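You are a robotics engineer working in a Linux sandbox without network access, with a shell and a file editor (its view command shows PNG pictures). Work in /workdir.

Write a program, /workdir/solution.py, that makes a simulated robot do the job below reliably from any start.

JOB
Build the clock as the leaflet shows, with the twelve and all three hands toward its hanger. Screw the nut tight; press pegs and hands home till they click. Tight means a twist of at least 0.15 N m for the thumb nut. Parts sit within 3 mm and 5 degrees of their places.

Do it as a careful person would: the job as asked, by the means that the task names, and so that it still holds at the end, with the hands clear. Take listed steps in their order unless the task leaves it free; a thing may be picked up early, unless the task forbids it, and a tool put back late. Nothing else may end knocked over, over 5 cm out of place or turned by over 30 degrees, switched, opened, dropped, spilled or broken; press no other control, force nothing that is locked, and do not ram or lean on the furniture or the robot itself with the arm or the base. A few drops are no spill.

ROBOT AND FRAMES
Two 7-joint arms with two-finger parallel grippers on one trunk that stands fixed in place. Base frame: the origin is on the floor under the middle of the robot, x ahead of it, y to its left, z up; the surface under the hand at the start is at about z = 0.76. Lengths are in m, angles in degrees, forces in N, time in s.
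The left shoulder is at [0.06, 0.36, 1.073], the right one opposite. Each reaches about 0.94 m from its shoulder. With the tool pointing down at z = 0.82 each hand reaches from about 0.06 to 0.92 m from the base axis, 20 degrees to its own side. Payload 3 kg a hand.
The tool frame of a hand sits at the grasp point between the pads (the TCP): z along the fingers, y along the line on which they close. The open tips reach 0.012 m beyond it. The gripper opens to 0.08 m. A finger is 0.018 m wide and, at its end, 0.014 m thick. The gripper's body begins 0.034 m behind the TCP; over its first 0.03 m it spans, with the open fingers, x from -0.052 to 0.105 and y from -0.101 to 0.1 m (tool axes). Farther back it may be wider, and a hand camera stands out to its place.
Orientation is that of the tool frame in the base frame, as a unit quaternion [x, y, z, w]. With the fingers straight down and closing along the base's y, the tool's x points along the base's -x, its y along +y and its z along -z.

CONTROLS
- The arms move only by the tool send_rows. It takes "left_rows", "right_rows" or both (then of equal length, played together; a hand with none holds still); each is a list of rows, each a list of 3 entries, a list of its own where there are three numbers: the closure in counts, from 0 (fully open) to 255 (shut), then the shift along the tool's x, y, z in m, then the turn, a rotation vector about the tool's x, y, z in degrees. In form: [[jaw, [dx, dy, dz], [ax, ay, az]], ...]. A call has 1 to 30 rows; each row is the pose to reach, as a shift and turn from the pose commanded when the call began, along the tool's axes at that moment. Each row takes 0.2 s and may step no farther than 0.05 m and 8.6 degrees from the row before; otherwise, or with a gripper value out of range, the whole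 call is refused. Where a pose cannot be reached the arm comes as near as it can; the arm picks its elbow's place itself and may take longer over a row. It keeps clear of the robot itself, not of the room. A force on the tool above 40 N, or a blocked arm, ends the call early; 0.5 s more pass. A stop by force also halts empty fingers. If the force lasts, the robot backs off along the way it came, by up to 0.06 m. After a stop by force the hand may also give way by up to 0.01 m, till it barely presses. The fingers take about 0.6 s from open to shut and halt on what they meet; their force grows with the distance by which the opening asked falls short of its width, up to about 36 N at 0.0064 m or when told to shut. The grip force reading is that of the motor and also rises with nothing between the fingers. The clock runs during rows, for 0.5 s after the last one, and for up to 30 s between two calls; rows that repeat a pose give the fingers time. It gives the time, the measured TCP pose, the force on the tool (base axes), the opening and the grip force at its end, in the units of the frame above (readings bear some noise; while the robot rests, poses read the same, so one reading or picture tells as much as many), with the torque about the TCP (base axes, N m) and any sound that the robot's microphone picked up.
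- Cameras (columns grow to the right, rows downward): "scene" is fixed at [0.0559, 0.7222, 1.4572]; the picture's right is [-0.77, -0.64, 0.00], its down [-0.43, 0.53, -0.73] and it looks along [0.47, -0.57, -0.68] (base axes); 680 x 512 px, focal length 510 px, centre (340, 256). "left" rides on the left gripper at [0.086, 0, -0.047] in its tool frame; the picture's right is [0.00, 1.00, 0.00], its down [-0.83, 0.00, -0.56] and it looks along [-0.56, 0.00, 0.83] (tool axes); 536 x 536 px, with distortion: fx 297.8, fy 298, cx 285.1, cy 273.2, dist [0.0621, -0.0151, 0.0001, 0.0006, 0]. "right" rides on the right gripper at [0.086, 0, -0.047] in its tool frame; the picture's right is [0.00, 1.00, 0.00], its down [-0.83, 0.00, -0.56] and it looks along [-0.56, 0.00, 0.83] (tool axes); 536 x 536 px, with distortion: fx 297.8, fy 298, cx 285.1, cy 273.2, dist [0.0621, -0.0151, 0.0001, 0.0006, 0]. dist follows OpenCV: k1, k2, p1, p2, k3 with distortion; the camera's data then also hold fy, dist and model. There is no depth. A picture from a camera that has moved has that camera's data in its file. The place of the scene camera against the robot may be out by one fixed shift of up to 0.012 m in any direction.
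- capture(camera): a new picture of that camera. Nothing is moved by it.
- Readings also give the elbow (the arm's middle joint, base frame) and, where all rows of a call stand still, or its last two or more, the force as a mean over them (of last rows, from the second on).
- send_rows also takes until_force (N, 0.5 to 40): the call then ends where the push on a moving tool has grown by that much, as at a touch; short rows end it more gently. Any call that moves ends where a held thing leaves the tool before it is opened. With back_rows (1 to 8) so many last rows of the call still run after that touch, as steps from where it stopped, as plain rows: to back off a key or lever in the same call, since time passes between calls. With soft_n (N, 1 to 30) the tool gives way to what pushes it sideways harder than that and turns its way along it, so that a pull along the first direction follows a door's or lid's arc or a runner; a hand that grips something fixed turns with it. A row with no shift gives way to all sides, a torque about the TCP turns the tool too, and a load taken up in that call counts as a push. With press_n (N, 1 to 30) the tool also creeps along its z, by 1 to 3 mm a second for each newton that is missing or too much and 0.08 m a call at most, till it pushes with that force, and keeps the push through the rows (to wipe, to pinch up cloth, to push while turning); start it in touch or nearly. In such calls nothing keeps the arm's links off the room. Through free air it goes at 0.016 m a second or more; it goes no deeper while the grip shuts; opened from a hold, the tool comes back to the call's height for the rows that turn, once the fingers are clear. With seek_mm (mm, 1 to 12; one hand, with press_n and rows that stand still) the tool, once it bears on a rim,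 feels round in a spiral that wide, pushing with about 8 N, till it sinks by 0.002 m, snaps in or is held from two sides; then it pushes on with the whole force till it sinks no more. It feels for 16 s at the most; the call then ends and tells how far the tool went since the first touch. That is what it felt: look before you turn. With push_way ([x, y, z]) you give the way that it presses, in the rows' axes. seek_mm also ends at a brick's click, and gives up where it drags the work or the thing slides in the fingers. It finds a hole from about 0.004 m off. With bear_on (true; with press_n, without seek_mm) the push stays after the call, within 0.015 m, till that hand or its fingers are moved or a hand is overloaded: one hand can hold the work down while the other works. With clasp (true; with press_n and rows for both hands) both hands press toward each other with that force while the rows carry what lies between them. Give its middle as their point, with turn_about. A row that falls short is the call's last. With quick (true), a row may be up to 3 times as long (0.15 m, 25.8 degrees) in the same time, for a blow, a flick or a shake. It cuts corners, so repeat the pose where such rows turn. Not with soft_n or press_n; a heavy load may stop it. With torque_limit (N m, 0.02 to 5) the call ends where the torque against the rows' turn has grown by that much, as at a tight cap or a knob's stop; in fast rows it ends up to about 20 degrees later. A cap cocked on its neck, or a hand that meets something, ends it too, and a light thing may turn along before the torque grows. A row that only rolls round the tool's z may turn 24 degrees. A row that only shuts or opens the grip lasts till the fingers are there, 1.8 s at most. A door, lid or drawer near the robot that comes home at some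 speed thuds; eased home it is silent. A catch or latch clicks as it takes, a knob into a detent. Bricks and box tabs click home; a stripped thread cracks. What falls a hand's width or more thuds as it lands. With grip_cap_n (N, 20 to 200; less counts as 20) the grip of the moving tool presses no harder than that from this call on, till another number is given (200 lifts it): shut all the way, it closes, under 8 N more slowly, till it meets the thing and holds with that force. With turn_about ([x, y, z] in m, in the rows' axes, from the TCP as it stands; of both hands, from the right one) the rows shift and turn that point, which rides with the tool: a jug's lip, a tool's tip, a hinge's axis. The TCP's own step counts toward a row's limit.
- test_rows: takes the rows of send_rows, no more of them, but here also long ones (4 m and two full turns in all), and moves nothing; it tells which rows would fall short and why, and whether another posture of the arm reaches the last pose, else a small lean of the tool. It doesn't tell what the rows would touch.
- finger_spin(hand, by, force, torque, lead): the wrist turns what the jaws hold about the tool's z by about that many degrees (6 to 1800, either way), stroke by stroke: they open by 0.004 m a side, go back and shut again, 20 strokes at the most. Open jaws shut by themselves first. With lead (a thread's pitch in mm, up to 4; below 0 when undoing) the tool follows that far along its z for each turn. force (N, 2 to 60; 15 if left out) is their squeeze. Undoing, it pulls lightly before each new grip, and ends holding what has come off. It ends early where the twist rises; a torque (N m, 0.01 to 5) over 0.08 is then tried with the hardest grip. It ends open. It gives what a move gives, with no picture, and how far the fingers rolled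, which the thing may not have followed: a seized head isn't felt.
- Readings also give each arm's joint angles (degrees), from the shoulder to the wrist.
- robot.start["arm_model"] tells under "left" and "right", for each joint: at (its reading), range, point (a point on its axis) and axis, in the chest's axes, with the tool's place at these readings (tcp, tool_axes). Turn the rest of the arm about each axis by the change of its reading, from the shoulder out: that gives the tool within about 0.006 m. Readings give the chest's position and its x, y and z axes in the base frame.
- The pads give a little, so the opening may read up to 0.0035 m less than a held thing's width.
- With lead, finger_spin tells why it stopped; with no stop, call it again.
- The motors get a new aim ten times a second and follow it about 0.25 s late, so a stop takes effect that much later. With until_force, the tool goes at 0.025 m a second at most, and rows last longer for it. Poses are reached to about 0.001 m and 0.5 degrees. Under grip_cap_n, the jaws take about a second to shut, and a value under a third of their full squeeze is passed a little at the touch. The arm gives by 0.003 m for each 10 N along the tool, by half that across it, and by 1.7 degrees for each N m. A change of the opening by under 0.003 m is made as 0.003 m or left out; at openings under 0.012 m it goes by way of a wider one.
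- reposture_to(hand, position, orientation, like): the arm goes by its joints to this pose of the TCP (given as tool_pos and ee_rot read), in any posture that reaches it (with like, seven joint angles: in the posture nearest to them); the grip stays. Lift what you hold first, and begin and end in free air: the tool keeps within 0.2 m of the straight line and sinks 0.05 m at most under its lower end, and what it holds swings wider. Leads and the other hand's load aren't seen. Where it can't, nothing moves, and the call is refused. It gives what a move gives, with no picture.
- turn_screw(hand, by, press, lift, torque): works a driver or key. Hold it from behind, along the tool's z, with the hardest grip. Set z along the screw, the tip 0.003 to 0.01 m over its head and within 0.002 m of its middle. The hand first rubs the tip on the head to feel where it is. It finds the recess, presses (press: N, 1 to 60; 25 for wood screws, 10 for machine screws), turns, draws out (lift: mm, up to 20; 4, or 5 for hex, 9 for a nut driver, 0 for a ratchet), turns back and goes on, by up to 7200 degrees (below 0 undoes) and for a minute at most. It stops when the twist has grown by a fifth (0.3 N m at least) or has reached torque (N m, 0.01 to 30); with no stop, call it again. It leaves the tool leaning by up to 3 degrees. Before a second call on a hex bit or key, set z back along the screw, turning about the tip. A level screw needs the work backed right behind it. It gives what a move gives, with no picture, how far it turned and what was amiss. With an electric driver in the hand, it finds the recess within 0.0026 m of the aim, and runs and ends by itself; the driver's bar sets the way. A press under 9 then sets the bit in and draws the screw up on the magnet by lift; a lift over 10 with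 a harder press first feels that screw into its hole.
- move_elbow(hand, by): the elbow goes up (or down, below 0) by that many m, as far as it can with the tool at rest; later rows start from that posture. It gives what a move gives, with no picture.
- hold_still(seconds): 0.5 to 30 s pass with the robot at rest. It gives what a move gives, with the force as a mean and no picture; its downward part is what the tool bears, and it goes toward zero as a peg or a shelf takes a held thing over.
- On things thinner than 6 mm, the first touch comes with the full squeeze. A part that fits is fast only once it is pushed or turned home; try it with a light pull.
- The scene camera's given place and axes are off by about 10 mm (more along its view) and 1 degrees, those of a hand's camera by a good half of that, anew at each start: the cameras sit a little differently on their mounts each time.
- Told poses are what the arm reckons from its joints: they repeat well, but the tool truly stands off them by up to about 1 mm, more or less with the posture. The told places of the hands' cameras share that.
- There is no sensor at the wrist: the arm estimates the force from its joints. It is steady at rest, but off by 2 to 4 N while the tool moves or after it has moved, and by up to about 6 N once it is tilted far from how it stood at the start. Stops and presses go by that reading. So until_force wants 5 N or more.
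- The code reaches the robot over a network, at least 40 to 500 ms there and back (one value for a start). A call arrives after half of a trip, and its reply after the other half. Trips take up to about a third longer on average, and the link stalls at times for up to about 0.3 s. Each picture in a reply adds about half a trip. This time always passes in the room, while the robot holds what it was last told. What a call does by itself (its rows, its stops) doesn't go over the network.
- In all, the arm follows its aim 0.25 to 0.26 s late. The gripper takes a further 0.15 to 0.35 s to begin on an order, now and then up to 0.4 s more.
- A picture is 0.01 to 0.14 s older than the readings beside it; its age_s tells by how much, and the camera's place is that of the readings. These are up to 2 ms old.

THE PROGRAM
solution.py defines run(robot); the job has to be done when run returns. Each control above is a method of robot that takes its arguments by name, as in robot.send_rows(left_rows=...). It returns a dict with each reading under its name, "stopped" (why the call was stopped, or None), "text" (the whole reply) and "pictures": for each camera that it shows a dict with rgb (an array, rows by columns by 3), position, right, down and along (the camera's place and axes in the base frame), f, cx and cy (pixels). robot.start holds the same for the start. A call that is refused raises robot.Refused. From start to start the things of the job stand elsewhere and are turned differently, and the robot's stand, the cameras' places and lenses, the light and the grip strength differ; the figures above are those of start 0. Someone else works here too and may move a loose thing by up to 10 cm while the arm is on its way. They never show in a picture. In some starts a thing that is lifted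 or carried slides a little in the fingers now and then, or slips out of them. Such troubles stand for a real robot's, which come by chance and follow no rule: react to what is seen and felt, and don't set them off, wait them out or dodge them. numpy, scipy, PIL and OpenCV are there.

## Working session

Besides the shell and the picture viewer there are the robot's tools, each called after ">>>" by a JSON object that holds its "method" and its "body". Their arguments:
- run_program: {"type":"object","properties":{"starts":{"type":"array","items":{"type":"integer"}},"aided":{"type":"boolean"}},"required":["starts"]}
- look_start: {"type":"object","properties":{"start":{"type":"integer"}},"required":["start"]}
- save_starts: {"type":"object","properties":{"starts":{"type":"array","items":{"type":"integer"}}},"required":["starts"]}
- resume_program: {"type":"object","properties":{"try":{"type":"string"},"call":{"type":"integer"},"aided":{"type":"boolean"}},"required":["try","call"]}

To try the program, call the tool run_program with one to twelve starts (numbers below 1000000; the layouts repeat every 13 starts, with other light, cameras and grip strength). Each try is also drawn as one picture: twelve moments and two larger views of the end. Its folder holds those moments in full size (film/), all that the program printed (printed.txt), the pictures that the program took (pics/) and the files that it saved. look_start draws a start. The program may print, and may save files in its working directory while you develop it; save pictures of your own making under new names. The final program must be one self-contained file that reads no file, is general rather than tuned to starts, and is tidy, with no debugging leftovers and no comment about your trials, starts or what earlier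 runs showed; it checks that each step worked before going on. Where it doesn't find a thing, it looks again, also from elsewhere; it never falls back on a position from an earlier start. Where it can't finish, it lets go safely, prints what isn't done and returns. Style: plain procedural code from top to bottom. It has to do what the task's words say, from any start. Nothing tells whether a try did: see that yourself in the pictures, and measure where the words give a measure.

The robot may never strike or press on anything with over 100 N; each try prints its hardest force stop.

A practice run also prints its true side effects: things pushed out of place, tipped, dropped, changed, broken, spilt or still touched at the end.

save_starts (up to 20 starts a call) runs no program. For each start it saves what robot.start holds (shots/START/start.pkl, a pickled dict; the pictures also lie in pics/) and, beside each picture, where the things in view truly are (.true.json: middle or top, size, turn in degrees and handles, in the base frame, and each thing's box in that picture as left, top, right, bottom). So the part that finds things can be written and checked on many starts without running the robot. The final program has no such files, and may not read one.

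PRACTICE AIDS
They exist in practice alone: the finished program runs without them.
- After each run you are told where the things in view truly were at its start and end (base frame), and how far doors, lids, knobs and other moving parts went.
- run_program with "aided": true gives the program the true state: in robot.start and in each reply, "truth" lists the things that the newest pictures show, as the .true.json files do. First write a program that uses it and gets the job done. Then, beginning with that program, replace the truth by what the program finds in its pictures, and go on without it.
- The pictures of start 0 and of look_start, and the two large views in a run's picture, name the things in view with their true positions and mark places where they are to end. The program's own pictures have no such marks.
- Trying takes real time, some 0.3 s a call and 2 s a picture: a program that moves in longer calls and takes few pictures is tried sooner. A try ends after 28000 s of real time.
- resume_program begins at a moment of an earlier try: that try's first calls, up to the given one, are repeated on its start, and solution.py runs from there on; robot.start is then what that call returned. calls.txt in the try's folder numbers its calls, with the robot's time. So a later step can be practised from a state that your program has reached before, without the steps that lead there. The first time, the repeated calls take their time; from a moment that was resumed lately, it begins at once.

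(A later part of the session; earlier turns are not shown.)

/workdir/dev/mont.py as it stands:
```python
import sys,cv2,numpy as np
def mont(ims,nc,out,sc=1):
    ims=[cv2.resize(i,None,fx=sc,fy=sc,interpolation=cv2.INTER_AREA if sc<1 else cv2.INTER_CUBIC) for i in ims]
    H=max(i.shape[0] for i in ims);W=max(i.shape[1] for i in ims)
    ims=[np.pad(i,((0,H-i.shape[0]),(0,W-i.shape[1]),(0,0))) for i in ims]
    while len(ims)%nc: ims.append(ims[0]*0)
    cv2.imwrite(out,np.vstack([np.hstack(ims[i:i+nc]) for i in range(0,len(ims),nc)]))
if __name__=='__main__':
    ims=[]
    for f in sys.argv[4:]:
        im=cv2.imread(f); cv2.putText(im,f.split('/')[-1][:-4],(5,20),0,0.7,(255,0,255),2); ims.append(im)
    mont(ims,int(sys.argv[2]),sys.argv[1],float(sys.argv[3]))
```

>>> {"method": "run_program", "body": {"starts": [142,149,150,151,152,153,154,155,156,157,158,159], "aided": true}}

```text
start 142: the program ran to its end; ended at 1320 s after 657 calls; force stops 0; side effects: none; picture: runs/040_start142/film.png
truly, at the start (base frame, m): rubber washer middle [0.545, -0.37, 0.779], turned -90.0 degrees; clock dial middle [0.552, 0.344, 0.778], turned -79.0 degrees; brass washer middle [0.485, -0.37, 0.779], turned -90.0 degrees; thumb nut middle [0.594, -0.343, 0.773], turned 160.0 degrees; gold hour peg middle [0.486, -0.159, 0.781], turned -90.0 degrees; gold hour peg middle [0.606, -0.191, 0.776], turned -8.0 degrees; red hour peg middle [0.346, 0.032, 0.776], turned 125.0 degrees; gold hour peg middle [0.486, -0.247, 0.781], turned -90.0 degrees; gold hour peg middle [0.514, -0.463, 0.767], turned -178.0 degrees; red hour peg middle [0.379, -0.36, 0.776], turned 111.0 degrees; gold hour peg middle [0.328, -0.283, 0.776], turned 93.0 degrees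; gold hour peg middle [0.486, -0.203, 0.781], turned -90.0 degrees; red hour peg middle [0.703, -0.192, 0.767], turned 112.0 degrees; gold hour peg middle [0.623, -0.413, 0.776], turned 80.0 degrees; gold hour peg middle [0.53, -0.159, 0.781], turned -90.0 degrees; red hour peg middle [0.635, -0.105, 0.776], turned 12.0 degrees
truly, at the end (base frame, m): clock dial middle [0.473, 0.001, 0.807], turned -90.0 degrees; brass washer middle [0.473, 0.001, 0.817], turned -7.0 degrees; thumb nut middle [0.473, 0.0, 0.822], turned 177.0 degrees; gold hour peg middle [0.509, -0.061, 0.809], turned -120.0 degrees; gold hour peg middle [0.535, 0.037, 0.808], turned -29.0 degrees; red hour peg middle [0.473, 0.073, 0.808], turned -135.0 degrees; gold hour peg middle [0.411, -0.036, 0.808], turned -120.0 degrees; gold hour peg middle [0.509, 0.063, 0.808], turned -163.0 degrees; red hour peg middle [0.401, 0.0, 0.808], turned -162.0 degrees; gold hour peg middle [0.437, 0.063, 0.808], turned 152.0 degrees; red hour peg middle [0.473, -0.071, 0.808], turned -107.0 degrees; gold hour peg middle [0.535, -0.035, 0.809], turned -105.0 degrees; minute hand middle [0.509, -0.001, 0.842], turned -91.0 degrees; paint cup middle [0.77, 0.4, 0.79], turned -90.0 degrees
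The clock is built.

start 149: the program ran to its end; ended at 1477 s after 779 calls; force stops 0; side effects: none; picture: runs/040_start149/film.png
truly, at the start (base frame, m): rubber washer middle [0.645, -0.27, 0.779], turned -90.0 degrees; clock dial middle [0.638, 0.389, 0.778], turned -101.0 degrees; brass washer middle [0.585, -0.27, 0.779], turned -90.0 degrees; thumb nut middle [0.674, -0.36, 0.764], turned 114.0 degrees; gold hour peg middle [0.542, -0.139, 0.776], turned 168.0 degrees; gold hour peg middle [0.78, -0.216, 0.767], turned -3.0 degrees; red hour peg middle [0.63, -0.103, 0.781], turned -90.0 degrees; gold hour peg middle [0.586, -0.147, 0.781], turned -90.0 degrees; gold hour peg middle [0.536, -0.215, 0.776], turned -175.0 degrees; red hour peg middle [0.488, -0.276, 0.776], turned 180.0 degrees; gold hour peg middle [0.63, -0.147, 0.781], turned -90.0 degrees; gold hour peg middle [0.467, -0.136, 0.776], turned -164.0 degrees; red hour peg middle [0.729, 0.124, 0.776], turned 167.0 degrees; gold hour peg middle [0.568, -0.37, 0.767], turned 20.0 degrees; gold hour peg middle [0.63, -0.059, 0.781], turned -90.0 degrees; red hour peg middle [0.771, -0.079, 0.767], turned 145.0 degrees
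truly, at the end (base frame, m): clock dial middle [0.573, 0.099, 0.807], turned -90.0 degrees; thumb nut middle [0.573, 0.1, 0.822], turned -101.0 degrees; gold hour peg middle [0.636, 0.135, 0.808], turned 149.0 degrees; gold hour peg middle [0.511, 0.063, 0.809], turned 179.0 degrees; red hour peg middle [0.645, 0.099, 0.809], turned -119.0 degrees; gold hour peg middle [0.537, 0.037, 0.808], turned -134.0 degrees; gold hour peg middle [0.511, 0.135, 0.81], turned -106.0 degrees; red hour peg middle [0.574, 0.171, 0.808], turned -155.0 degrees; gold hour peg middle [0.609, 0.037, 0.808], turned -105.0 degrees; gold hour peg middle [0.61, 0.161, 0.809], turned 163.0 degrees; red hour peg middle [0.573, 0.027, 0.808], turned 60.0 degrees; gold hour peg middle [0.538, 0.162, 0.808], turned -99.0 degrees; gold hour peg middle [0.635, 0.063, 0.808], turned -179.0 degrees; red hour peg middle [0.501, 0.1, 0.809], turned -166.0 degrees; hour hand middle [0.595, 0.1, 0.832], turned -89.0 degrees; minute hand middle [0.61, 0.101, 0.842], turned -89.0 degrees
Setback: the red peg does not stand in the hole of the 6.
Setback: the gold peg does not stand in the hole of the 7.
The clock is built.

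start 150: the program ran to its end; ended at 1177 s after 731 calls; force stops 0; side effects: none; picture: runs/040_start150/film.png
truly, at the start (base frame, m): rubber washer middle [0.645, -0.27, 0.779], turned -90.0 degrees; clock dial middle [0.591, 0.441, 0.778], turned -7.0 degrees; brass washer middle [0.585, -0.27, 0.779], turned -90.0 degrees; thumb nut middle [0.506, -0.327, 0.77], turned 106.0 degrees; gold hour peg middle [0.428, -0.177, 0.776], turned 151.0 degrees; gold hour peg middle [0.722, -0.075, 0.776], turned 39.0 degrees; red hour peg middle [0.553, -0.126, 0.776], turned 104.0 degrees; gold hour peg middle [0.477, -0.145, 0.776], turned 177.0 degrees; gold hour peg middle [0.658, -0.335, 0.769], turned -77.0 degrees; red hour peg middle [0.734, -0.317, 0.776], turned 68.0 degrees; gold hour peg middle [0.63, -0.147, 0.781], turned -90.0 degrees; gold hour peg middle [0.586, -0.103, 0.781], turned -90.0 degrees; red hour peg middle [0.769, 0.119, 0.767], turned 47.0 degrees; gold hour peg middle [0.566, -0.36, 0.767], turned 142.0 degrees; gold hour peg middle [0.437, -0.235, 0.776], turned 95.0 degrees; red hour peg middle [0.783, -0.132, 0.767], turned 172.0 degrees
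truly, at the end (base frame, m): clock dial middle [0.57, 0.1, 0.807], turned -90.0 degrees; thumb nut middle [0.57, 0.1, 0.822], turned -111.0 degrees; gold hour peg middle [0.534, 0.037, 0.808], turned 168.0 degrees; gold hour peg middle [0.534, 0.162, 0.808], turned 122.0 degrees; red hour peg middle [0.57, 0.172, 0.808], turned -179.0 degrees; gold hour peg middle [0.632, 0.135, 0.808], turned -148.0 degrees; gold hour peg middle [0.606, 0.162, 0.808], turned 3.0 degrees; red hour peg middle [0.642, 0.099, 0.808], turned 166.0 degrees; gold hour peg middle [0.606, 0.037, 0.808], turned -104.0 degrees; gold hour peg middle [0.632, 0.064, 0.808], turned -60.0 degrees; red hour peg middle [0.498, 0.1, 0.808], turned -45.0 degrees; gold hour peg middle [0.507, 0.064, 0.808], turned 179.0 degrees; gold hour peg middle [0.507, 0.135, 0.809], turned -17.0 degrees; red hour peg middle [0.57, 0.028, 0.808], turned -15.0 degrees; hour hand middle [0.591, 0.1, 0.832], turned -90.0 degrees; minute hand middle [0.606, 0.1, 0.842], turned -90.0 degrees
Setback: the dial slipped out of the fingers.
The clock is built.

start 151: the program ran to its end; ended at 1307 s after 731 calls; force stops 0; side effects: none; picture: runs/040_start151/film.png
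truly, at the start (base frame, m): rubber washer middle [0.645, -0.27, 0.779], turned -90.0 degrees; clock dial middle [0.625, 0.335, 0.778], turned 50.0 degrees; brass washer middle [0.585, -0.27, 0.779], turned -90.0 degrees; thumb nut middle [0.524, -0.305, 0.773], turned 90.0 degrees; gold hour peg middle [0.586, -0.059, 0.781], turned -90.0 degrees; gold hour peg middle [0.784, -0.115, 0.767], turned -178.0 degrees; red hour peg middle [0.432, -0.203, 0.776], turned 99.0 degrees; gold hour peg middle [0.424, -0.152, 0.776], turned 37.0 degrees; gold hour peg middle [0.725, -0.206, 0.776], turned 108.0 degrees; red hour peg middle [0.559, -0.357, 0.767], turned 100.0 degrees; gold hour peg middle [0.63, -0.147, 0.781], turned -90.0 degrees; gold hour peg middle [0.472, -0.16, 0.776], turned 132.0 degrees; red hour peg middle [0.684, -0.023, 0.776], turned -179.0 degrees; gold hour peg middle [0.599, -0.366, 0.767], turned -126.0 degrees; gold hour peg middle [0.402, -0.066, 0.767], turned -176.0 degrees; red hour peg middle [0.764, -0.062, 0.767], turned 21.0 degrees
truly, at the end (base frame, m): clock dial middle [0.572, 0.1, 0.807], turned -90.0 degrees; thumb nut middle [0.572, 0.099, 0.822], turned 137.0 degrees; gold hour peg middle [0.608, 0.038, 0.808], turned -119.0 degrees; gold hour peg middle [0.634, 0.136, 0.808], turned 30.0 degrees; red hour peg middle [0.5, 0.1, 0.808], turned 105.0 degrees; gold hour peg middle [0.536, 0.162, 0.809], turned 119.0 degrees; gold hour peg middle [0.509, 0.136, 0.808], turned -102.0 degrees; red hour peg middle [0.572, 0.172, 0.808], turned -135.0 degrees; gold hour peg middle [0.536, 0.038, 0.809], turned 0.0 degrees; gold hour peg middle [0.608, 0.163, 0.808], turned -106.0 degrees; red hour peg middle [0.572, 0.028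, 0.808], turned 165.0 degrees; gold hour peg middle [0.51, 0.064, 0.809], turned 151.0 degrees; gold hour peg middle [0.634, 0.064, 0.808], turned 165.0 degrees; red hour peg middle [0.644, 0.1, 0.808], turned -122.0 degrees; hour hand middle [0.593, 0.099, 0.832], turned -90.0 degrees; minute hand middle [0.608, 0.1, 0.842], turned -89.0 degrees
Setback: the second hand slipped out of the fingers.
The clock is built.

start 152: the program ran to its end; ended at 1318 s after 834 calls; force stops 0; side effects: none; picture: runs/040_start152/film.png
truly, at the start (base frame, m): rubber washer middle [0.645, -0.27, 0.779], turned -90.0 degrees; clock dial middle [0.625, 0.335, 0.778], turned 50.0 degrees; brass washer middle [0.585, -0.27, 0.779], turned -90.0 degrees; thumb nut middle [0.488, -0.294, 0.773], turned 88.0 degrees; gold hour peg middle [0.434, 0.151, 0.776], turned 90.0 degrees; gold hour peg middle [0.736, 0.105, 0.776], turned -67.0 degrees; red hour peg middle [0.548, -0.151, 0.776], turned -130.0 degrees; gold hour peg middle [0.586, -0.147, 0.781], turned -90.0 degrees; gold hour peg middle [0.714, -0.193, 0.776], turned -85.0 degrees; red hour peg middle [0.705, -0.281, 0.776], turned 18.0 degrees; gold hour peg middle [0.47, -0.15, 0.776], turned 168.0 degrees; gold hour peg middle [0.406, 0.078, 0.767], turned 75.0 degrees; red hour peg middle [0.769, -0.13, 0.767], turned -126.0 degrees; gold hour peg middle [0.569, -0.233, 0.776], turned -178.0 degrees; gold hour peg middle [0.657, -0.029, 0.776], turned -91.0 degrees; red hour peg middle [0.785, -0.063, 0.767], turned 105.0 degrees
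truly, at the end (base frame, m): clock dial middle [0.573, 0.099, 0.807], turned -90.0 degrees; thumb nut middle [0.573, 0.1, 0.822], turned 140.0 degrees; gold hour peg middle [0.537, 0.037, 0.808], turned 165.0 degrees; gold hour peg middle [0.51, 0.063, 0.808], turned -150.0 degrees; red hour peg middle [0.573, 0.171, 0.808], turned 43.0 degrees; gold hour peg middle [0.511, 0.135, 0.808], turned 17.0 degrees; red hour peg middle [0.573, 0.027, 0.808], turned 60.0 degrees; gold hour peg middle [0.635, 0.135, 0.808], turned -152.0 degrees; gold hour peg middle [0.609, 0.162, 0.809], turned -103.0 degrees; red hour peg middle [0.645, 0.099, 0.808], turned -133.0 degrees; gold hour peg middle [0.609, 0.037, 0.809], turned -120.0 degrees; gold hour peg middle [0.537, 0.162, 0.808], turned -153.0 degrees; red hour peg middle [0.501, 0.099, 0.808], turned -138.0 degrees; hour hand middle [0.594, 0.1, 0.832], turned -89.0 degrees; minute hand middle [0.609, 0.098, 0.842], turned -92.0 degrees; second hand middle [0.612, 0.099, 0.852], turned -90.0 degrees
Setback: the fingers did not close on the nut.
Setback: the red peg does not stand in the hole of the 3.
The clock is built.

start 153: the program ran to its end; ended at 994 s after 635 calls; force stops 0; side effects: none; picture: runs/040_start153/film.png
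truly, at the start (base frame, m): rubber washer middle [0.595, -0.32, 0.779], turned -90.0 degrees; clock dial middle [0.575, 0.285, 0.778], turned 50.0 degrees; brass washer middle [0.535, -0.32, 0.779], turned -90.0 degrees; thumb nut middle [0.48, -0.28, 0.773], turned -75.0 degrees; gold hour peg middle [0.536, -0.109, 0.781], turned -90.0 degrees; gold hour peg middle [0.715, -0.202, 0.767], turned 22.0 degrees; red hour peg middle [0.58, -0.153, 0.781], turned -90.0 degrees; gold hour peg middle [0.383, -0.279, 0.776], turned -29.0 degrees; gold hour peg middle [0.534, -0.28, 0.776], turned 87.0 degrees; red hour peg middle [0.664, -0.239, 0.776], turned 21.0 degrees; gold hour peg middle [0.58, -0.197, 0.781], turned -90.0 degrees; gold hour peg middle [0.359, -0.064, 0.767], turned -114.0 degrees; red hour peg middle [0.674, 0.024, 0.776], turned 134.0 degrees; gold hour peg middle [0.581, -0.39, 0.769], turned -93.0 degrees; gold hour peg middle [0.58, -0.109, 0.781], turned -90.0 degrees; red hour peg middle [0.739, -0.252, 0.767], turned 86.0 degrees
truly, at the end (base frame, m): clock dial middle [0.521, 0.05, 0.807], turned -91.0 degrees; thumb nut middle [0.521, 0.05, 0.822], turned -37.0 degrees; gold hour peg middle [0.458, 0.015, 0.808], turned -120.0 degrees; gold hour peg middle [0.46, 0.087, 0.808], turned -88.0 degrees; gold hour peg middle [0.558, 0.112, 0.808], turned 166.0 degrees; gold hour peg middle [0.486, 0.113, 0.808], turned -150.0 degrees; red hour peg middle [0.449, 0.051, 0.808], turned 165.0 degrees; gold hour peg middle [0.556, -0.013, 0.808], turned -75.0 degrees; red hour peg middle [0.52, -0.022, 0.808], turned -179.0 degrees; gold hour peg middle [0.584, 0.085, 0.809], turned 86.0 degrees; gold hour peg middle [0.484, -0.012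, 0.808], turned -14.0 degrees; red hour peg middle [0.522, 0.122, 0.808], turned -45.0 degrees; hour hand middle [0.542, 0.051, 0.832], turned -90.0 degrees; minute hand middle [0.557, 0.051, 0.842], turned -90.0 degrees; second hand middle [0.56, 0.05, 0.852], turned -90.0 degrees; clock case middle [0.54, 0.05, 0.81], turned -90.0 degrees
The clock is built.

start 154: the program ran to its end; ended at 1223 s after 776 calls; force stops 0; side effects: none; picture: runs/040_start154/film.png
truly, at the start (base frame, m): rubber washer middle [0.645, -0.27, 0.779], turned -90.0 degrees; clock dial middle [0.597, 0.353, 0.778], turned 98.0 degrees; brass washer middle [0.585, -0.27, 0.779], turned -90.0 degrees; thumb nut middle [0.646, -0.316, 0.773], turned -69.0 degrees; gold hour peg middle [0.405, 0.154, 0.767], turned 178.0 degrees; gold hour peg middle [0.794, -0.035, 0.767], turned -95.0 degrees; red hour peg middle [0.521, 0.216, 0.776], turned 49.0 degrees; gold hour peg middle [0.487, -0.145, 0.776], turned 45.0 degrees; gold hour peg middle [0.452, -0.256, 0.776], turned 101.0 degrees; red hour peg middle [0.731, -0.361, 0.767], turned -36.0 degrees; gold hour peg middle [0.546, -0.131, 0.776], turned 114.0 degrees; gold hour peg middle [0.586, -0.103, 0.781], turned -90.0 degrees; red hour peg middle [0.718, -0.078, 0.776], turned 85.0 degrees; gold hour peg middle [0.594, -0.318, 0.776], turned 113.0 degrees; gold hour peg middle [0.63, -0.059, 0.781], turned -90.0 degrees; red hour peg middle [0.736, -0.125, 0.776], turned 91.0 degrees
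truly, at the end (base frame, m): clock dial middle [0.569, 0.1, 0.807], turned -90.0 degrees; thumb nut middle [0.57, 0.1, 0.822], turned -102.0 degrees; gold hour peg middle [0.632, 0.136, 0.808], turned 89.0 degrees; gold hour peg middle [0.605, 0.163, 0.809], turned -134.0 degrees; red hour peg middle [0.569, 0.172, 0.808], turned 106.0 degrees; gold hour peg middle [0.533, 0.163, 0.808], turned -89.0 degrees; gold hour peg middle [0.507, 0.136, 0.808], turned -15.0 degrees; red hour peg middle [0.641, 0.1, 0.809], turned 178.0 degrees; gold hour peg middle [0.533, 0.038, 0.808], turned -165.0 degrees; gold hour peg middle [0.605, 0.038, 0.808], turned -90.0 degrees; red hour peg middle [0.497, 0.101, 0.809], turned -164.0 degrees; gold hour peg middle [0.507, 0.064, 0.808], turned 149.0 degrees; gold hour peg middle [0.631, 0.064, 0.808], turned -89.0 degrees; red hour peg middle [0.569, 0.028, 0.808], turned -121.0 degrees; hour hand middle [0.591, 0.1, 0.832], turned -90.0 degrees; minute hand middle [0.606, 0.101, 0.842], turned -89.0 degrees
Setback: the dial slipped out of the fingers.
The clock is built.

start 155: the program ran to its end; ended at 1151 s after 623 calls; force stops 0; side effects: none; picture: runs/040_start155/film.png
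truly, at the start (base frame, m): rubber washer middle [0.545, -0.37, 0.779], turned -90.0 degrees; clock dial middle [0.552, 0.344, 0.778], turned -79.0 degrees; brass washer middle [0.485, -0.37, 0.779], turned -90.0 degrees; thumb nut middle [0.594, -0.343, 0.773], turned 160.0 degrees; gold hour peg middle [0.486, -0.159, 0.781], turned -90.0 degrees; gold hour peg middle [0.606, -0.191, 0.776], turned -8.0 degrees; red hour peg middle [0.346, 0.032, 0.776], turned 125.0 degrees; gold hour peg middle [0.486, -0.247, 0.781], turned -90.0 degrees; gold hour peg middle [0.514, -0.463, 0.767], turned -178.0 degrees; red hour peg middle [0.379, -0.36, 0.776], turned 111.0 degrees; gold hour peg middle [0.328, -0.283, 0.776], turned 93.0 degrees; gold hour peg middle [0.486, -0.203, 0.781], turned -90.0 degrees; red hour peg middle [0.703, -0.192, 0.767], turned 112.0 degrees; gold hour peg middle [0.623, -0.413, 0.776], turned 80.0 degrees; gold hour peg middle [0.53, -0.159, 0.781], turned -90.0 degrees; red hour peg middle [0.635, -0.105, 0.776], turned 12.0 degrees
truly, at the end (base frame, m): clock dial middle [0.472, 0.001, 0.807], turned -90.0 degrees; brass washer middle [0.472, 0.0, 0.817], turned -76.0 degrees; thumb nut middle [0.471, 0.0, 0.822], turned 177.0 degrees; gold hour peg middle [0.508, -0.061, 0.808], turned -90.0 degrees; gold hour peg middle [0.535, 0.037, 0.808], turned -120.0 degrees; red hour peg middle [0.472, 0.073, 0.809], turned -105.0 degrees; gold hour peg middle [0.41, -0.035, 0.808], turned -90.0 degrees; gold hour peg middle [0.436, 0.063, 0.808], turned -117.0 degrees; red hour peg middle [0.4, 0.001, 0.808], turned 135.0 degrees; gold hour peg middle [0.41, 0.037, 0.808], turned 106.0 degrees; gold hour peg middle [0.436, -0.061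, 0.808], turned -30.0 degrees; red hour peg middle [0.472, -0.071, 0.808], turned -134.0 degrees; gold hour peg middle [0.508, 0.063, 0.808], turned -134.0 degrees; gold hour peg middle [0.534, -0.035, 0.808], turned -90.0 degrees; red hour peg middle [0.544, 0.001, 0.808], turned -141.0 degrees; minute hand middle [0.508, 0.0, 0.842], turned -90.0 degrees
truly, parts that move: drying box knob turns from -35 (shut) to 35 (open) degrees: -35 at the start, -35 to -35 on the way, -35 at the end
The clock is built.

start 156: the program ran to its end; ended at 1247 s after 694 calls; force stops 0; side effects: none; picture: runs/040_start156/film.png
truly, at the start (base frame, m): rubber washer middle [0.495, -0.27, 0.779], turned -90.0 degrees; clock dial middle [0.474, 0.387, 0.778], turned 38.0 degrees; brass washer middle [0.435, -0.27, 0.779], turned -90.0 degrees; thumb nut middle [0.525, -0.315, 0.773], turned -42.0 degrees; gold hour peg middle [0.273, 0.043, 0.776], turned 66.0 degrees; gold hour peg middle [0.64, -0.036, 0.767], turned 103.0 degrees; red hour peg middle [0.48, -0.103, 0.781], turned -90.0 degrees; gold hour peg middle [0.436, -0.147, 0.781], turned -90.0 degrees; gold hour peg middle [0.482, -0.363, 0.767], turned 45.0 degrees; red hour peg middle [0.414, -0.352, 0.767], turned 88.0 degrees; gold hour peg middle [0.48, -0.147, 0.781], turned -90.0 degrees; gold hour peg middle [0.436, -0.103, 0.781], turned -90.0 degrees; red hour peg middle [0.654, -0.159, 0.767], turned 81.0 degrees; gold hour peg middle [0.39, -0.228, 0.776], turned 107.0 degrees; gold hour peg middle [0.272, -0.12, 0.776], turned 137.0 degrees; red hour peg middle [0.551, -0.053, 0.776], turned -2.0 degrees
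truly, at the end (base frame, m): clock dial middle [0.421, 0.1, 0.807], turned -92.0 degrees; thumb nut middle [0.42, 0.1, 0.822], turned -3.0 degrees; gold hour peg middle [0.357, 0.066, 0.808], turned 120.0 degrees; gold hour peg middle [0.359, 0.138, 0.808], turned -118.0 degrees; red hour peg middle [0.493, 0.098, 0.809], turned -45.0 degrees; gold hour peg middle [0.455, 0.037, 0.808], turned 14.0 degrees; gold hour peg middle [0.459, 0.161, 0.808], turned -153.0 degrees; red hour peg middle [0.423, 0.172, 0.808], turned 163.0 degrees; gold hour peg middle [0.383, 0.039, 0.809], turned -105.0 degrees; red hour peg middle [0.349, 0.102, 0.808], turned -135.0 degrees; gold hour peg middle [0.387, 0.163, 0.809], turned -149.0 degrees; gold hour peg middle [0.482, 0.062, 0.809], turned -121.0 degrees; red hour peg middle [0.418, 0.028, 0.808], turned 75.0 degrees; hour hand middle [0.272, -0.047, 0.773], turned -173.0 degrees; minute hand middle [0.347, -0.141, 0.773], turned -99.0 degrees; second hand middle [0.29, 0.454, 0.774], turned -17.0 degrees
Setback: the gold peg slipped out of the fingers.
Setback: the gold peg cannot be gripped where it lies.
Setback: the gold peg cannot be gripped where it lies.
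Setback: the gold peg cannot be gripped where it lies.
Setback: the gold peg cannot be gripped where it lies.
Setback: the gold peg cannot be gripped where it lies.
Setback: the gold peg cannot be gripped where it lies.
Setback: the gold peg cannot be gripped where it lies.
Setback: the gold peg cannot be gripped where it lies.
Not done: peg 11, hour hand, minute hand, second hand.

start 157: the program ran to its end; ended at 1682 s after 979 calls; force stops 1, the hardest at 40 N; side effects: none; picture: runs/040_start157/film.png
truly, at the start (base frame, m): rubber washer middle [0.645, -0.27, 0.779], turned -90.0 degrees; clock dial middle [0.59, 0.488, 0.778], turned -120.0 degrees; brass washer middle [0.585, -0.27, 0.779], turned -90.0 degrees; thumb nut middle [0.551, -0.198, 0.773], turned 178.0 degrees; gold hour peg middle [0.406, 0.155, 0.767], turned 138.0 degrees; gold hour peg middle [0.746, 0.073, 0.776], turned 64.0 degrees; red hour peg middle [0.658, -0.025, 0.776], turned 118.0 degrees; gold hour peg middle [0.423, -0.057, 0.776], turned -115.0 degrees; gold hour peg middle [0.716, -0.25, 0.776], turned 128.0 degrees; red hour peg middle [0.724, -0.205, 0.776], turned 179.0 degrees; gold hour peg middle [0.558, -0.127, 0.776], turned 151.0 degrees; gold hour peg middle [0.427, 0.087, 0.776], turned 70.0 degrees; red hour peg middle [0.779, -0.101, 0.767], turned -39.0 degrees; gold hour peg middle [0.582, -0.341, 0.767], turned 20.0 degrees; gold hour peg middle [0.63, -0.059, 0.781], turned -90.0 degrees; red hour peg middle [0.764, -0.323, 0.767], turned -14.0 degrees
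truly, at the end (base frame, m): clock dial middle [0.573, 0.099, 0.807], turned -91.0 degrees; thumb nut middle [0.573, 0.099, 0.822], turned -155.0 degrees; gold hour peg middle [0.61, 0.161, 0.808], turned -58.0 degrees; gold hour peg middle [0.51, 0.064, 0.808], turned 148.0 degrees; red hour peg middle [0.575, 0.171, 0.808], turned 77.0 degrees; gold hour peg middle [0.538, 0.162, 0.809], turned 70.0 degrees; gold hour peg middle [0.536, 0.037, 0.809], turned -150.0 degrees; red hour peg middle [0.572, 0.027, 0.808], turned -149.0 degrees; gold hour peg middle [0.512, 0.136, 0.808], turned -60.0 degrees; red hour peg middle [0.501, 0.1, 0.808], turned 177.0 degrees; gold hour peg middle [0.608, 0.036, 0.808], turned -119.0 degrees; gold hour peg middle [0.635, 0.062, 0.808], turned -45.0 degrees; hour hand middle [0.594, 0.099, 0.832], turned -90.0 degrees; minute hand middle [0.609, 0.099, 0.842], turned -90.0 degrees; second hand middle [0.612, 0.098, 0.852], turned -92.0 degrees; clock case middle [0.592, 0.099, 0.81], turned -90.0 degrees
Setback: the dial slipped out of the fingers.
Setback: the fingers did not close on the red peg.
Setback: the fingers did not close on the gold peg.
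Setback: the fingers did not close on the gold peg.
Setback: the fingers did not close on the gold peg.
Setback: the fingers did not close on the gold peg.
Setback: the second hand slipped out of the fingers.
The clock is built.

start 158: the program ran to its end; ended at 1241 s after 661 calls; force stops 0; side effects: none; picture: runs/040_start158/film.png
truly, at the start (base frame, m): rubber washer middle [0.645, -0.32, 0.779], turned -90.0 degrees; clock dial middle [0.621, 0.331, 0.778], turned -178.0 degrees; brass washer middle [0.585, -0.32, 0.779], turned -90.0 degrees; thumb nut middle [0.535, -0.277, 0.773], turned 80.0 degrees; gold hour peg middle [0.53, -0.201, 0.776], turned 52.0 degrees; gold hour peg middle [0.775, -0.329, 0.767], turned 66.0 degrees; red hour peg middle [0.63, -0.153, 0.781], turned -90.0 degrees; gold hour peg middle [0.586, -0.197, 0.781], turned -90.0 degrees; gold hour peg middle [0.696, -0.264, 0.776], turned -69.0 degrees; red hour peg middle [0.524, -0.321, 0.776], turned 127.0 degrees; gold hour peg middle [0.63, -0.197, 0.781], turned -90.0 degrees; gold hour peg middle [0.424, -0.002, 0.776], turned 144.0 degrees; red hour peg middle [0.773, -0.244, 0.767], turned 34.0 degrees; gold hour peg middle [0.675, -0.37, 0.776], turned 154.0 degrees; gold hour peg middle [0.609, 0.166, 0.776], turned 12.0 degrees; red hour peg middle [0.788, -0.137, 0.767], turned -8.0 degrees
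truly, at the end (base frame, m): clock dial middle [0.571, 0.051, 0.807], turned -90.0 degrees; thumb nut middle [0.571, 0.05, 0.822], turned -165.0 degrees; gold hour peg middle [0.607, 0.113, 0.808], turned -166.0 degrees; gold hour peg middle [0.535, -0.012, 0.809], turned 15.0 degrees; red hour peg middle [0.643, 0.051, 0.809], turned -121.0 degrees; gold hour peg middle [0.607, -0.012, 0.808], turned -45.0 degrees; gold hour peg middle [0.509, 0.015, 0.808], turned -120.0 degrees; red hour peg middle [0.571, 0.123, 0.808], turned -120.0 degrees; gold hour peg middle [0.634, 0.015, 0.808], turned -60.0 degrees; gold hour peg middle [0.535, 0.113, 0.808], turned -151.0 degrees; red hour peg middle [0.499, 0.05, 0.809], turned -137.0 degrees; gold hour peg middle [0.509, 0.087, 0.808], turned -75.0 degrees; gold hour peg middle [0.634, 0.087, 0.808], turned 152.0 degrees; red hour peg middle [0.571, -0.021, 0.808], turned -108.0 degrees; hour hand middle [0.592, 0.05, 0.832], turned -90.0 degrees; minute hand middle [0.607, 0.051, 0.842], turned -88.0 degrees
Setback: the nut is not where it was.
The clock is built.

start 159: the program ran to its end; ended at 1338 s after 744 calls; force stops 1, the hardest at 40 N; side effects: none; picture: runs/040_start159/film.png
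truly, at the start (base frame, m): rubber washer middle [0.645, -0.27, 0.779], turned -90.0 degrees; clock dial middle [0.639, 0.42, 0.778], turned -19.0 degrees; brass washer middle [0.585, -0.27, 0.779], turned -90.0 degrees; thumb nut middle [0.738, -0.249, 0.773], turned -29.0 degrees; gold hour peg middle [0.422, 0.019, 0.776], turned 92.0 degrees; gold hour peg middle [0.741, 0.112, 0.776], turned -58.0 degrees; red hour peg middle [0.46, -0.144, 0.776], turned 141.0 degrees; gold hour peg middle [0.548, -0.141, 0.776], turned -28.0 degrees; gold hour peg middle [0.537, -0.316, 0.776], turned 116.0 degrees; red hour peg middle [0.623, -0.226, 0.776], turned 158.0 degrees; gold hour peg middle [0.63, -0.147, 0.781], turned -90.0 degrees; gold hour peg middle [0.586, -0.103, 0.781], turned -90.0 degrees; red hour peg middle [0.713, -0.02, 0.776], turned -69.0 degrees; gold hour peg middle [0.484, -0.277, 0.776], turned 95.0 degrees; gold hour peg middle [0.427, -0.174, 0.776], turned -105.0 degrees; red hour peg middle [0.716, -0.155, 0.776], turned -3.0 degrees
truly, at the end (base frame, m): clock dial middle [0.57, 0.1, 0.807], turned -90.0 degrees; thumb nut middle [0.57, 0.1, 0.822], turned 8.0 degrees; gold hour peg middle [0.632, 0.136, 0.808], turned 89.0 degrees; gold hour peg middle [0.606, 0.162, 0.808], turned 165.0 degrees; gold hour peg middle [0.507, 0.136, 0.808], turned -17.0 degrees; red hour peg middle [0.57, 0.172, 0.808], turned 45.0 degrees; gold hour peg middle [0.534, 0.038, 0.808], turned -135.0 degrees; gold hour peg middle [0.507, 0.064, 0.808], turned -60.0 degrees; red hour peg middle [0.498, 0.1, 0.809], turned 167.0 degrees; gold hour peg middle [0.534, 0.162, 0.808], turned -59.0 degrees; gold hour peg middle [0.605, 0.037, 0.808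], turned 179.0 degrees; red hour peg middle [0.569, 0.028, 0.808], turned -136.0 degrees; hour hand middle [0.591, 0.1, 0.832], turned -89.0 degrees; minute hand middle [0.606, 0.099, 0.842], turned -91.0 degrees; second hand middle [0.609, 0.099, 0.852], turned -91.0 degrees; clock case middle [0.588, 0.1, 0.81], turned -90.0 degrees
Setback: the fingers did not close on the gold peg.
The clock is built.
```

```bash
cd /workdir/dev; grep -n "PRINT\|====" ../runs/040_start156/log.txt | tail -22; n=$(grep -n "slipped" ../runs/040_start156/log.txt | head -1 | cut -d: -f1); sed -n "$((n-14)),$((n+30))p" ../runs/040_start156/log.txt | cut -c1-230
```

```text
153:[255 519s 1257w] attempt v62 7.0c ==== set_peg 3 True
173:[288 563s 1366w] attempt v68 1.3c ==== set_peg 6 True
193:[321 610s 1475w] attempt v74 1.1c ==== set_peg 9 True
213:[354 656s 1585w] attempt v80 0.8c ==== set_peg 1 True
222:[365 676s 1618w] PRINT Setback: the gold peg slipped out of the fingers. 
254:[402 737s 1743w] attempt v92 16.6c ==== set_peg 2 True
271:[423 763s 1812w] attempt v96 1.8c ==== set_peg 4 True
295:[463 817s 1939w] attempt v102 0.8c ==== set_peg 5 True
325:[515 894s 2100w] attempt v110 6.7c ==== set_peg 7 True
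347:[551 952s 2231w] attempt v116 1.0c ==== set_peg 8 True
369:[588 1003s 2350w] attempt v122 1.0c ==== set_peg 10 True
372:[588 1003s 2364w] PRINT Setback: the gold peg cannot be gripped where it lies. 
385:[608 1047s 2427w] PRINT Setback: the gold peg cannot be gripped where it lies. 
397:[622 1078s 2475w] PRINT Setback: the gold peg cannot be gripped where it lies. 
410:[636 1111s 2529w] PRINT Setback: the gold peg cannot be gripped where it lies. 
422:[650 1142s 2578w] PRINT Setback: the gold peg cannot be gripped where it lies. 
434:[664 1175s 2630w] PRINT Setback: the gold peg cannot be gripped where it lies. 
446:[678 1206s 2678w] PRINT Setback: the gold peg cannot be gripped where it lies. 
458:[692 1238s 2723w] PRINT Setback: the gold peg cannot be gripped where it lies. 
459:[692 1238s 2723w] attempt v164 103.2c ==== set_peg 11 False
462:[694 1247s 2731w] attempt v164 0.1c ==== draw_back None True
463:[694 1247s 2731w] PRINT Not done: peg 11, hour hand, minute hand, second hand. 
[348 648s 1554w] track_dial v80 0.0c [0.4202 0.1007 0.806 ] -2.02
[348 648s 1554w] see_tip v80 0.0c left hold[0.1, 0.1, 9.2] ax[ 0.02 -0.   -1.  ] gold peg b[4.5, 176.8, 50.0] up1.00 hd-73.8 err[-0.2, -1.2, 0.5] true yaw-31 tilt1 true peg-hole[-10.5, 1.2, -0.1] mine tip-hole[-11.5, 0.7, -0.1]
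[351 651s 1565w]     send_rows left {'press_n': 7} [0.4818, 0.0618, 0.827] F [-0.1, 2.0, 6.8] gap 0.0124 []
[351 651s 1565w] touch_with_peg v80 0.0c 0.8270 miss[0.3, 0.5, 1.2]
[352 653s 1576w]     send_rows left {'press_n': 22} [0.4819, 0.0614, 0.8209] F [-3.3, 5.2, 22.2] gap 0.0124 ['heard: snap']
[354 656s 1585w] attempt v80 0.8c ==== set_peg 1 True
[354 656s 1586w] plan_grip v80 1.2c right fit c0.5 [-150, 0, 0] b[-0.2, -22.5, 25.0] w0.014 o0.022
[356 660s 1592w] look_again v81 0.1c gold peg b[-0.6, -21.9, 16.0] up1.00 hd-103.8 err[-0.4, 0.1, 0.5] true yaw0 tilt0 q0.96 n1
[356 660s 1593w] plan_grip v81 0.8c right fit c0.1 [-150, 0, 0] b[-0.6, -21.9, 25.0] w0.014 o0.022
[359 665s 1599w] look_again v82 0.2c gold peg b[-0.5, -22.0, 16.0] up1.00 hd-180.0 err[-0.4, -0.0, 0.5] true yaw0 tilt0 q0.96 n2
[359 665s 1600w] plan_grip v82 0.8c right fit c0.1 [-150, 0, 0] b[-0.5, -22.0, 25.0] w0.014 o0.022
[363 671s 1608w] pick_up v82 0.0c right fit gap 0.0126
[364 673s 1612w] step_aside v82 0.0c left True
[365 676s 1618w]     reposture_to right {} [0.4687, -0.0122, 0.8524] F [-1.5, 2.5, -2.0] gap 0.0 ['stopped (right hand): the held thing left the tool; the commanded pose is now the measured one']
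[365 676s 1618w] PRINT Setback: the gold peg slipped out of the fingers. 
[376 691s 1642w] step_aside v85 0.0c right True
[380 695s 1659w] list_parts v87 9.2c 
      gold peg b[-89.2, -98.4, 7.0] up0.00 hd-158.9 err[-0.4, -0.6, -0.0] true yaw-159 tilt90 q0.87
      gold peg b[4.0, -235.7, -2.0] up-0.00 hd-134.6 err[-0.6, -0.2, 0.0] true yaw135 tilt90 q0.87
      gold peg b[-44.2, -22.6, 16.0] up1.00 hd-180.0 err[-0.1, -0.6, 0.5] true yaw0 tilt0 q0.81
      gold peg b[-44.3, 21.3, 16.0] up1.00 hd-180.0 err[-0.1, -0.6, 0.5] true yaw0 tilt0 q0.80
      gold peg b[158.5, 91.6, -2.0] up0.00 hd-76.5 err[-0.5, -1.0, -0.0] true yaw-167 tilt90 q0.88
      gold peg b[-203.1, 169.6, 7.0] up-0.00 hd156.1 err[-0.0, -0.7, 0.0] true yaw157 tilt90 q0.89
      gold peg b[-19.1, 130.0, 6.0] up-1.00 hd-151.9 err[0.2, 0.0, 0.5] true yaw-148 tilt180 q0.78
      second hand b[-202.6, 541.2, 5.0] up1.00 hd73.1 q0.80
      hour hand b[-211.2, 98.2, 4.5] up1.00 hd-83.3 q0.80
      minute hand b[-169.6, -10.3, 4.5] up1.00 hd-9.1 q0.78
      hour hand b[181.4, 314.1, -4.5] up1.00 hd-89.7 q0.52
[382 707s 1670w] track_dial v88 0.0c [0.4207 0.1005 0.806 ] -1.77
[382 707s 1670w] peg_stands v88 0.1c 2 False
[382 707s 1672w] plan_grip v88 1.2c right fit c0.4 [-30, 0, 0] b[-44.2, -22.6, 25.0] w0.014 o0.022
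[384 711s 1676w] look_again v89 0.1c gold peg b[-44.1, -22.6, 16.2] up0.99 hd-36.4 err[0.3, -0.7, 0.7] true yaw0 tilt0 q0.97 n1
[384 711s 1677w] plan_grip v89 0.6c right fit c0.2 [-30, -6, 1] b[-44.9, -22.0, 25.1] w0.014 o0.022
[387 716s 1684w] look_again v90 0.3c gold peg b[-43.9, -22.7, 16.0] up1.00 hd-38.3 err[0.3, -0.7, 0.5] true yaw0 tilt0 q0.95 n2
[387 716s 1686w] plan_grip v90 1.2c right fit c0.1 [-30, 0, 0] b[-43.9, -22.7, 25.0] w0.014 o0.022
[391 722s 1694w] pick_up v90 0.0c right fit gap 0.0124
[393 726s 1700w]   prior right hold[0.0, 0.0, 9.0] ax[ 0.  0. -1.] gold peg b[-25.5, 162.1, 83.0] up1.00 hd-65.4 err[-0.2, 1.1, 1.5] true yaw105 tilt0
[393 726s 1700w] see_load v91 0.0c right hold[-0.1, -0.1, 9.1] ax[ 0.01  0.   -1.  ] gold peg b[-25.4, 162.2, 82.8] up1.00 hd66.9 err[-0.0, 1.2, 1.3] true yaw105 tilt0
[393 726s 1700w] track_dial v91 0.0c [0.4201 0.1015 0.806 ] -1.81
[395 728s 1708w]     send_rows right {'press_n': 7} [0.4573, 0.0491, 0.8291] F [-3.5, -0.8, 6.7] gap 0.0124 []
[395 728s 1708w] touch_with_peg v91 0.0c 0.8291 miss[-0.6, -0.3, -1.0]
[396 728s 1710w] track_dial v92 0.0c [0.4202 0.1022 0.806 ] -1.66
[396 728s 1710w] see_tip v92 0.0c right hold[-1.0, -0.2, 9.9] ax[ 0. -0. -1.] gold peg b[-22.8, 175.0, 50.0] up1.00 hd-92.6 err[0.5, 2.0, 0.5] true yaw105 tilt1 true peg-hole[-12.0, -0.1, -0.1] mine tip-hole[-11.6, -0.2, -0.0]
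[399 732s 1722w]     send_rows right {'press_n': 7} [0.4548, 0.0376, 0.8274] F [-1.8, -1.0, 5.9] gap 0.0124 []
[399 732s 1722w] touch_with_peg v92 0.0c 0.8274 miss[0.1, -0.5, 1.5]
```

View /workdir/runs/040_start156/film.png

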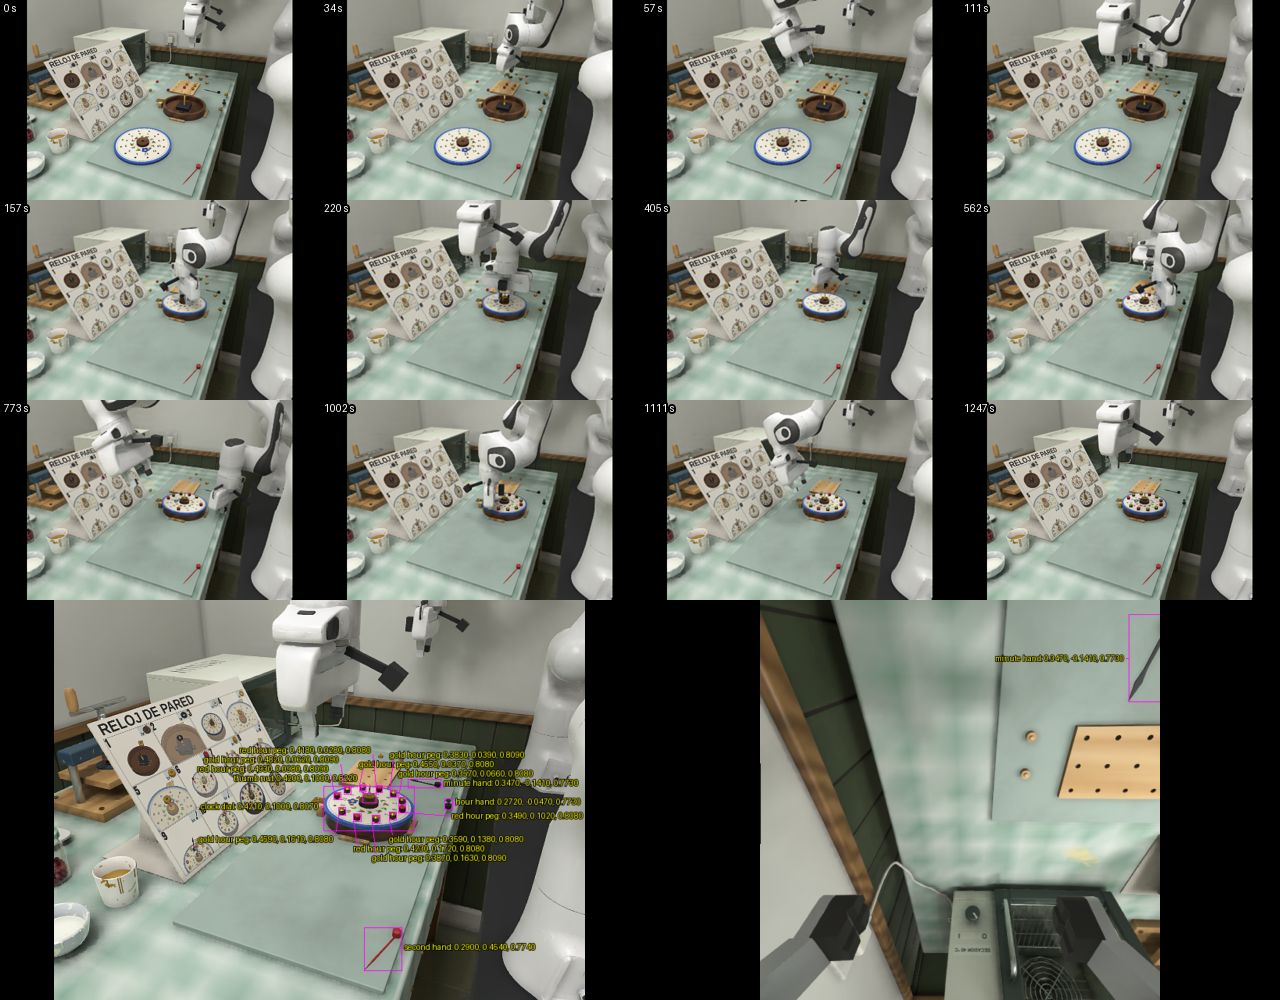

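```bash
cd /workdir/dev; sed -n 369,398p ../runs/040_start156/log.txt | cut -c1-200; grep -n "locate_shaft\|calibrate" ../runs/040_start156/log.txt | tail -3 | cut -c1-200;  grep calibrate ../runs/040_start156/log.txt | cut -c1-200; cat off.py v.py; python v.py 040_start156 83 84 85 86
```

```text
[588 1003s 2350w] attempt v122 1.0c ==== set_peg 10 True
[588 1003s 2362w] plan_grip v122 6.7c None
[588 1003s 2363w] plan_shove v122 1.0c None
[588 1003s 2364w] PRINT Setback: the gold peg cannot be gripped where it lies. 
[598 1027s 2391w] step_aside v124 0.1c left True
[602 1033s 2399w] step_aside v125 0.0c right True
[606 1038s 2413w] list_parts v127 6.9c 
      gold peg b[-19.4, 130.4, 6.0] up-1.00 hd-153.3 err[-0.1, 0.4, 0.5] true yaw-148 tilt180 q0.79
      second hand b[-202.7, 541.2, 5.0] up1.00 hd73.1 q0.80
      hour hand b[-211.6, 98.3, 4.5] up1.00 hd-83.3 q0.80
      minute hand b[-169.6, -10.4, 4.5] up1.00 hd-8.9 q0.78
      hour hand b[173.3, 293.2, -1.5] up-0.00 hd52.3 q0.50
[608 1047s 2422w] track_dial v128 0.0c [0.4212 0.0994 0.806 ] -1.52
[608 1047s 2422w] peg_stands v128 0.1c 11 False
[608 1047s 2426w] plan_grip v128 4.4c None
[608 1047s 2427w] plan_shove v128 0.7c None
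[608 1047s 2427w] PRINT Setback: the gold peg cannot be gripped where it lies. 
[613 1059s 2440w] step_aside v130 0.0c left True
[616 1063s 2446w] step_aside v131 0.0c right True
[620 1068s 2460w] list_parts v133 7.0c 
      gold peg b[-20.1, 130.7, 6.0] up-1.00 hd-83.3 err[-0.8, 0.7, 0.5] true yaw-148 tilt180 q0.81
      second hand b[-202.6, 541.3, 5.0] up1.00 hd73.2 q0.80
      hour hand b[-212.1, 98.4, 4.5] up1.00 hd-83.3 q0.78
      minute hand b[-170.1, -10.4, 4.5] up1.00 hd-8.9 q0.79
[622 1078s 2470w] track_dial v134 0.0c [0.4214 0.0993 0.806 ] -1.55
[622 1078s 2470w] peg_stands v134 0.1c 11 False
[622 1078s 2474w] plan_grip v134 4.7c None
[622 1078s 2475w] plan_shove v134 0.8c None
[622 1078s 2475w] PRINT Setback: the gold peg cannot be gripped where it lies. 
[627 1091s 2491w] step_aside v136 0.0c left True
50:[89 129s 259w] locate_shaft v28 0.0c True [0.4197 0.1011 0.7692]
74:[126 187s 380w] locate_shaft v37 0.0c True [0.4204 0.1004 0.7692]
85:[149 214s 438w] locate_shaft v43 0.0c True [0.4203 0.1015 0.7689]
[20 22s 42w] calibrate v8 0.7c right [2.4, 5.3, 1.4] [ 0.43  0.32 -0.13] off[-0.3, 0.2, -1.2] board[ 0.4802 -0.125   0.769 ] -0.06
[37 43s 78w] calibrate v15 0.8c left [3.2, 1.3, 1.3] [ 0.28 -0.35 -0.28] off[0.0, 1.1, 0.9] board[ 0.4802 -0.125   0.769 ] -0.06
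import glob,pickle,os,time,sys
from mont import mont
for f in sorted(glob.glob('/workdir/dev/src/*.py')): exec(compile(open(f).read(),f,'exec'))
np.set_printoptions(suppress=True,precision=4,linewidth=170)
def load(f): return pickle.load(open(f,'rb'))
class Fake:
    class Refused(Exception): pass
    def capture(s,camera): return {'pictures':{camera:s.pic},'text':''}
fake=Fake(); _st=load('/workdir/shots/0/start.pkl')
robot_state.update(clicks=0,robot=fake,readings=dict(_st),model=_st['arm_model'],chest_at=np.array(_st['chest position']),chest_axes=np.array(_st['chest axes']).T)
for h in ARMS:
    M=tool_pose(h)[1].T@told_axes(_st['pictures'][h]); c=np.load(f'/tmp/c_{h}.npy')
    arms[h]={'mount':M,'calibration':np.r_[M@c[:3],np.degrees(M@c[3:])],'balance':np.ones(3,np.float32),'load':None,'offset':np.array([-.0004,-.0002,-.0022]) if h=='right' else np.array([0,0,.0006])}
arms['right']['calibration']=np.r_[np.array([2.17,-3.26,1.84])/1000,.1,.21,-.23]; arms['left']['calibration']=np.r_[np.array([-9.27,-2.97,9.95])/1000,-.32,-.14,.38]
board.update(at=np.array([.4797,-.125,.7685]),axes=np.eye(3))
def load_view(f,h):
    pic=load(f); fake.pic=pic; r=robot_state['readings']; r[h+'_tool_pos']=pic['tcp']; r[h+'_finger_gap']=pic.get('gap',0.08)
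    v=look(h); v['truth']=pic.get('truth'); return v
def wb(v,box):
    r0,r1,c0,c1=box; m=np.median(v['rgb'][r0:r1,c0:c1].reshape(-1,3),0); arms[v['arm']]['balance']=(m[1]/m).astype(np.float32)
def overlay(view,centre,colour,half,step,shape=None,at=None,axes=None,z=3):
    p=make_patch(view,centre,colour,half,step)
    c,_=sample(view,plane_points(centre,np.c_[p['axes'][:,1],p['axes'][:,0]],half,step))
    im=cv2.resize(np.clip(c[...,::-1],0,255).astype(np.uint8),None,fx=z,fy=z,interpolation=cv2.INTER_CUBIC)
    def cont(m,col):
        cs,_=cv2.findContours((cv2.resize(m.astype(np.float32),None,fx=z,fy=z)>0.5).astype(np.uint8),cv2.RETR_LIST,cv2.CHAIN_APPROX_NONE); cv2.drawContours(im,cs,-1,col,1)
    cont(p['mask'],(255,255,0))
    if shape is not None: cont(silhouette(p,shape,at,axes),(255,0,255))
    return im

def vload(f):
    """load a vNNN.pkl view of the debug build and restore the state"""
    d=load(f); rgb=cv2.imdecode(d['png'],1)[...,::-1]
    for h in ARMS: arms[h]=d['arms'][h]; robot_state['readings'][h+'_joint angles']=d['joints'][h]
    board.clear(); board.update(blocked=[]); board.update(d['board']); parts[:]=d['parts']
    v={k:d[k] for k in ('arm','at','axes','focal','centre','warp','gap','truth','n')}
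    v['raw']=rgb; v['rgb']=cv2.GaussianBlur(rgb.astype(np.float32),(0,0),0.7); v['open']=beside_fingers(v)
    robot_state['readings'][v['arm']+'_finger_gap']=v['gap']
    return v
def vs_(run,ns): return [vload(f'/workdir/runs/{run}/v{n:03d}.pkl') for n in ns]
def show(items,out='/tmp/o.png',z=2,cols=4):
    """items: (view, centre, colour, half, step, part or None)"""
    ims=[]
    for v,c,col,half,step,p in items:
        im=overlay(v,c,col,half,step,*((KINDS[p['kind']]['shape'],p['at'],p['axes']) if p else ()),z=z); ims.append(cv2.resize(im,(330,330),interpolation=cv2.INTER_AREA))
    while len(ims)%cols: ims.append(0*ims[0])
    cv2.imwrite(out,np.vstack([np.hstack(ims[i:i+cols]) for i in range(0,len(ims),cols)]))
import sys,pickle,cv2,numpy as np
# v.py run n n n ... -> /tmp/o.png
run=sys.argv[1]; ims=[]
for n in sys.argv[2:]:
    d=pickle.load(open(f'/workdir/runs/{run}/v{int(n):03d}.pkl','rb')); im=cv2.imdecode(d['png'],1); cv2.putText(im,n,(5,20),0,0.7,(0,0,255),2); ims.append(im)
cols=min(3,len(ims))
while len(ims)%cols: ims.append(0*ims[0])
cv2.imwrite('/tmp/o.png',np.vstack([np.hstack(ims[i:i+cols]) for i in range(0,len(ims),cols)]))
```

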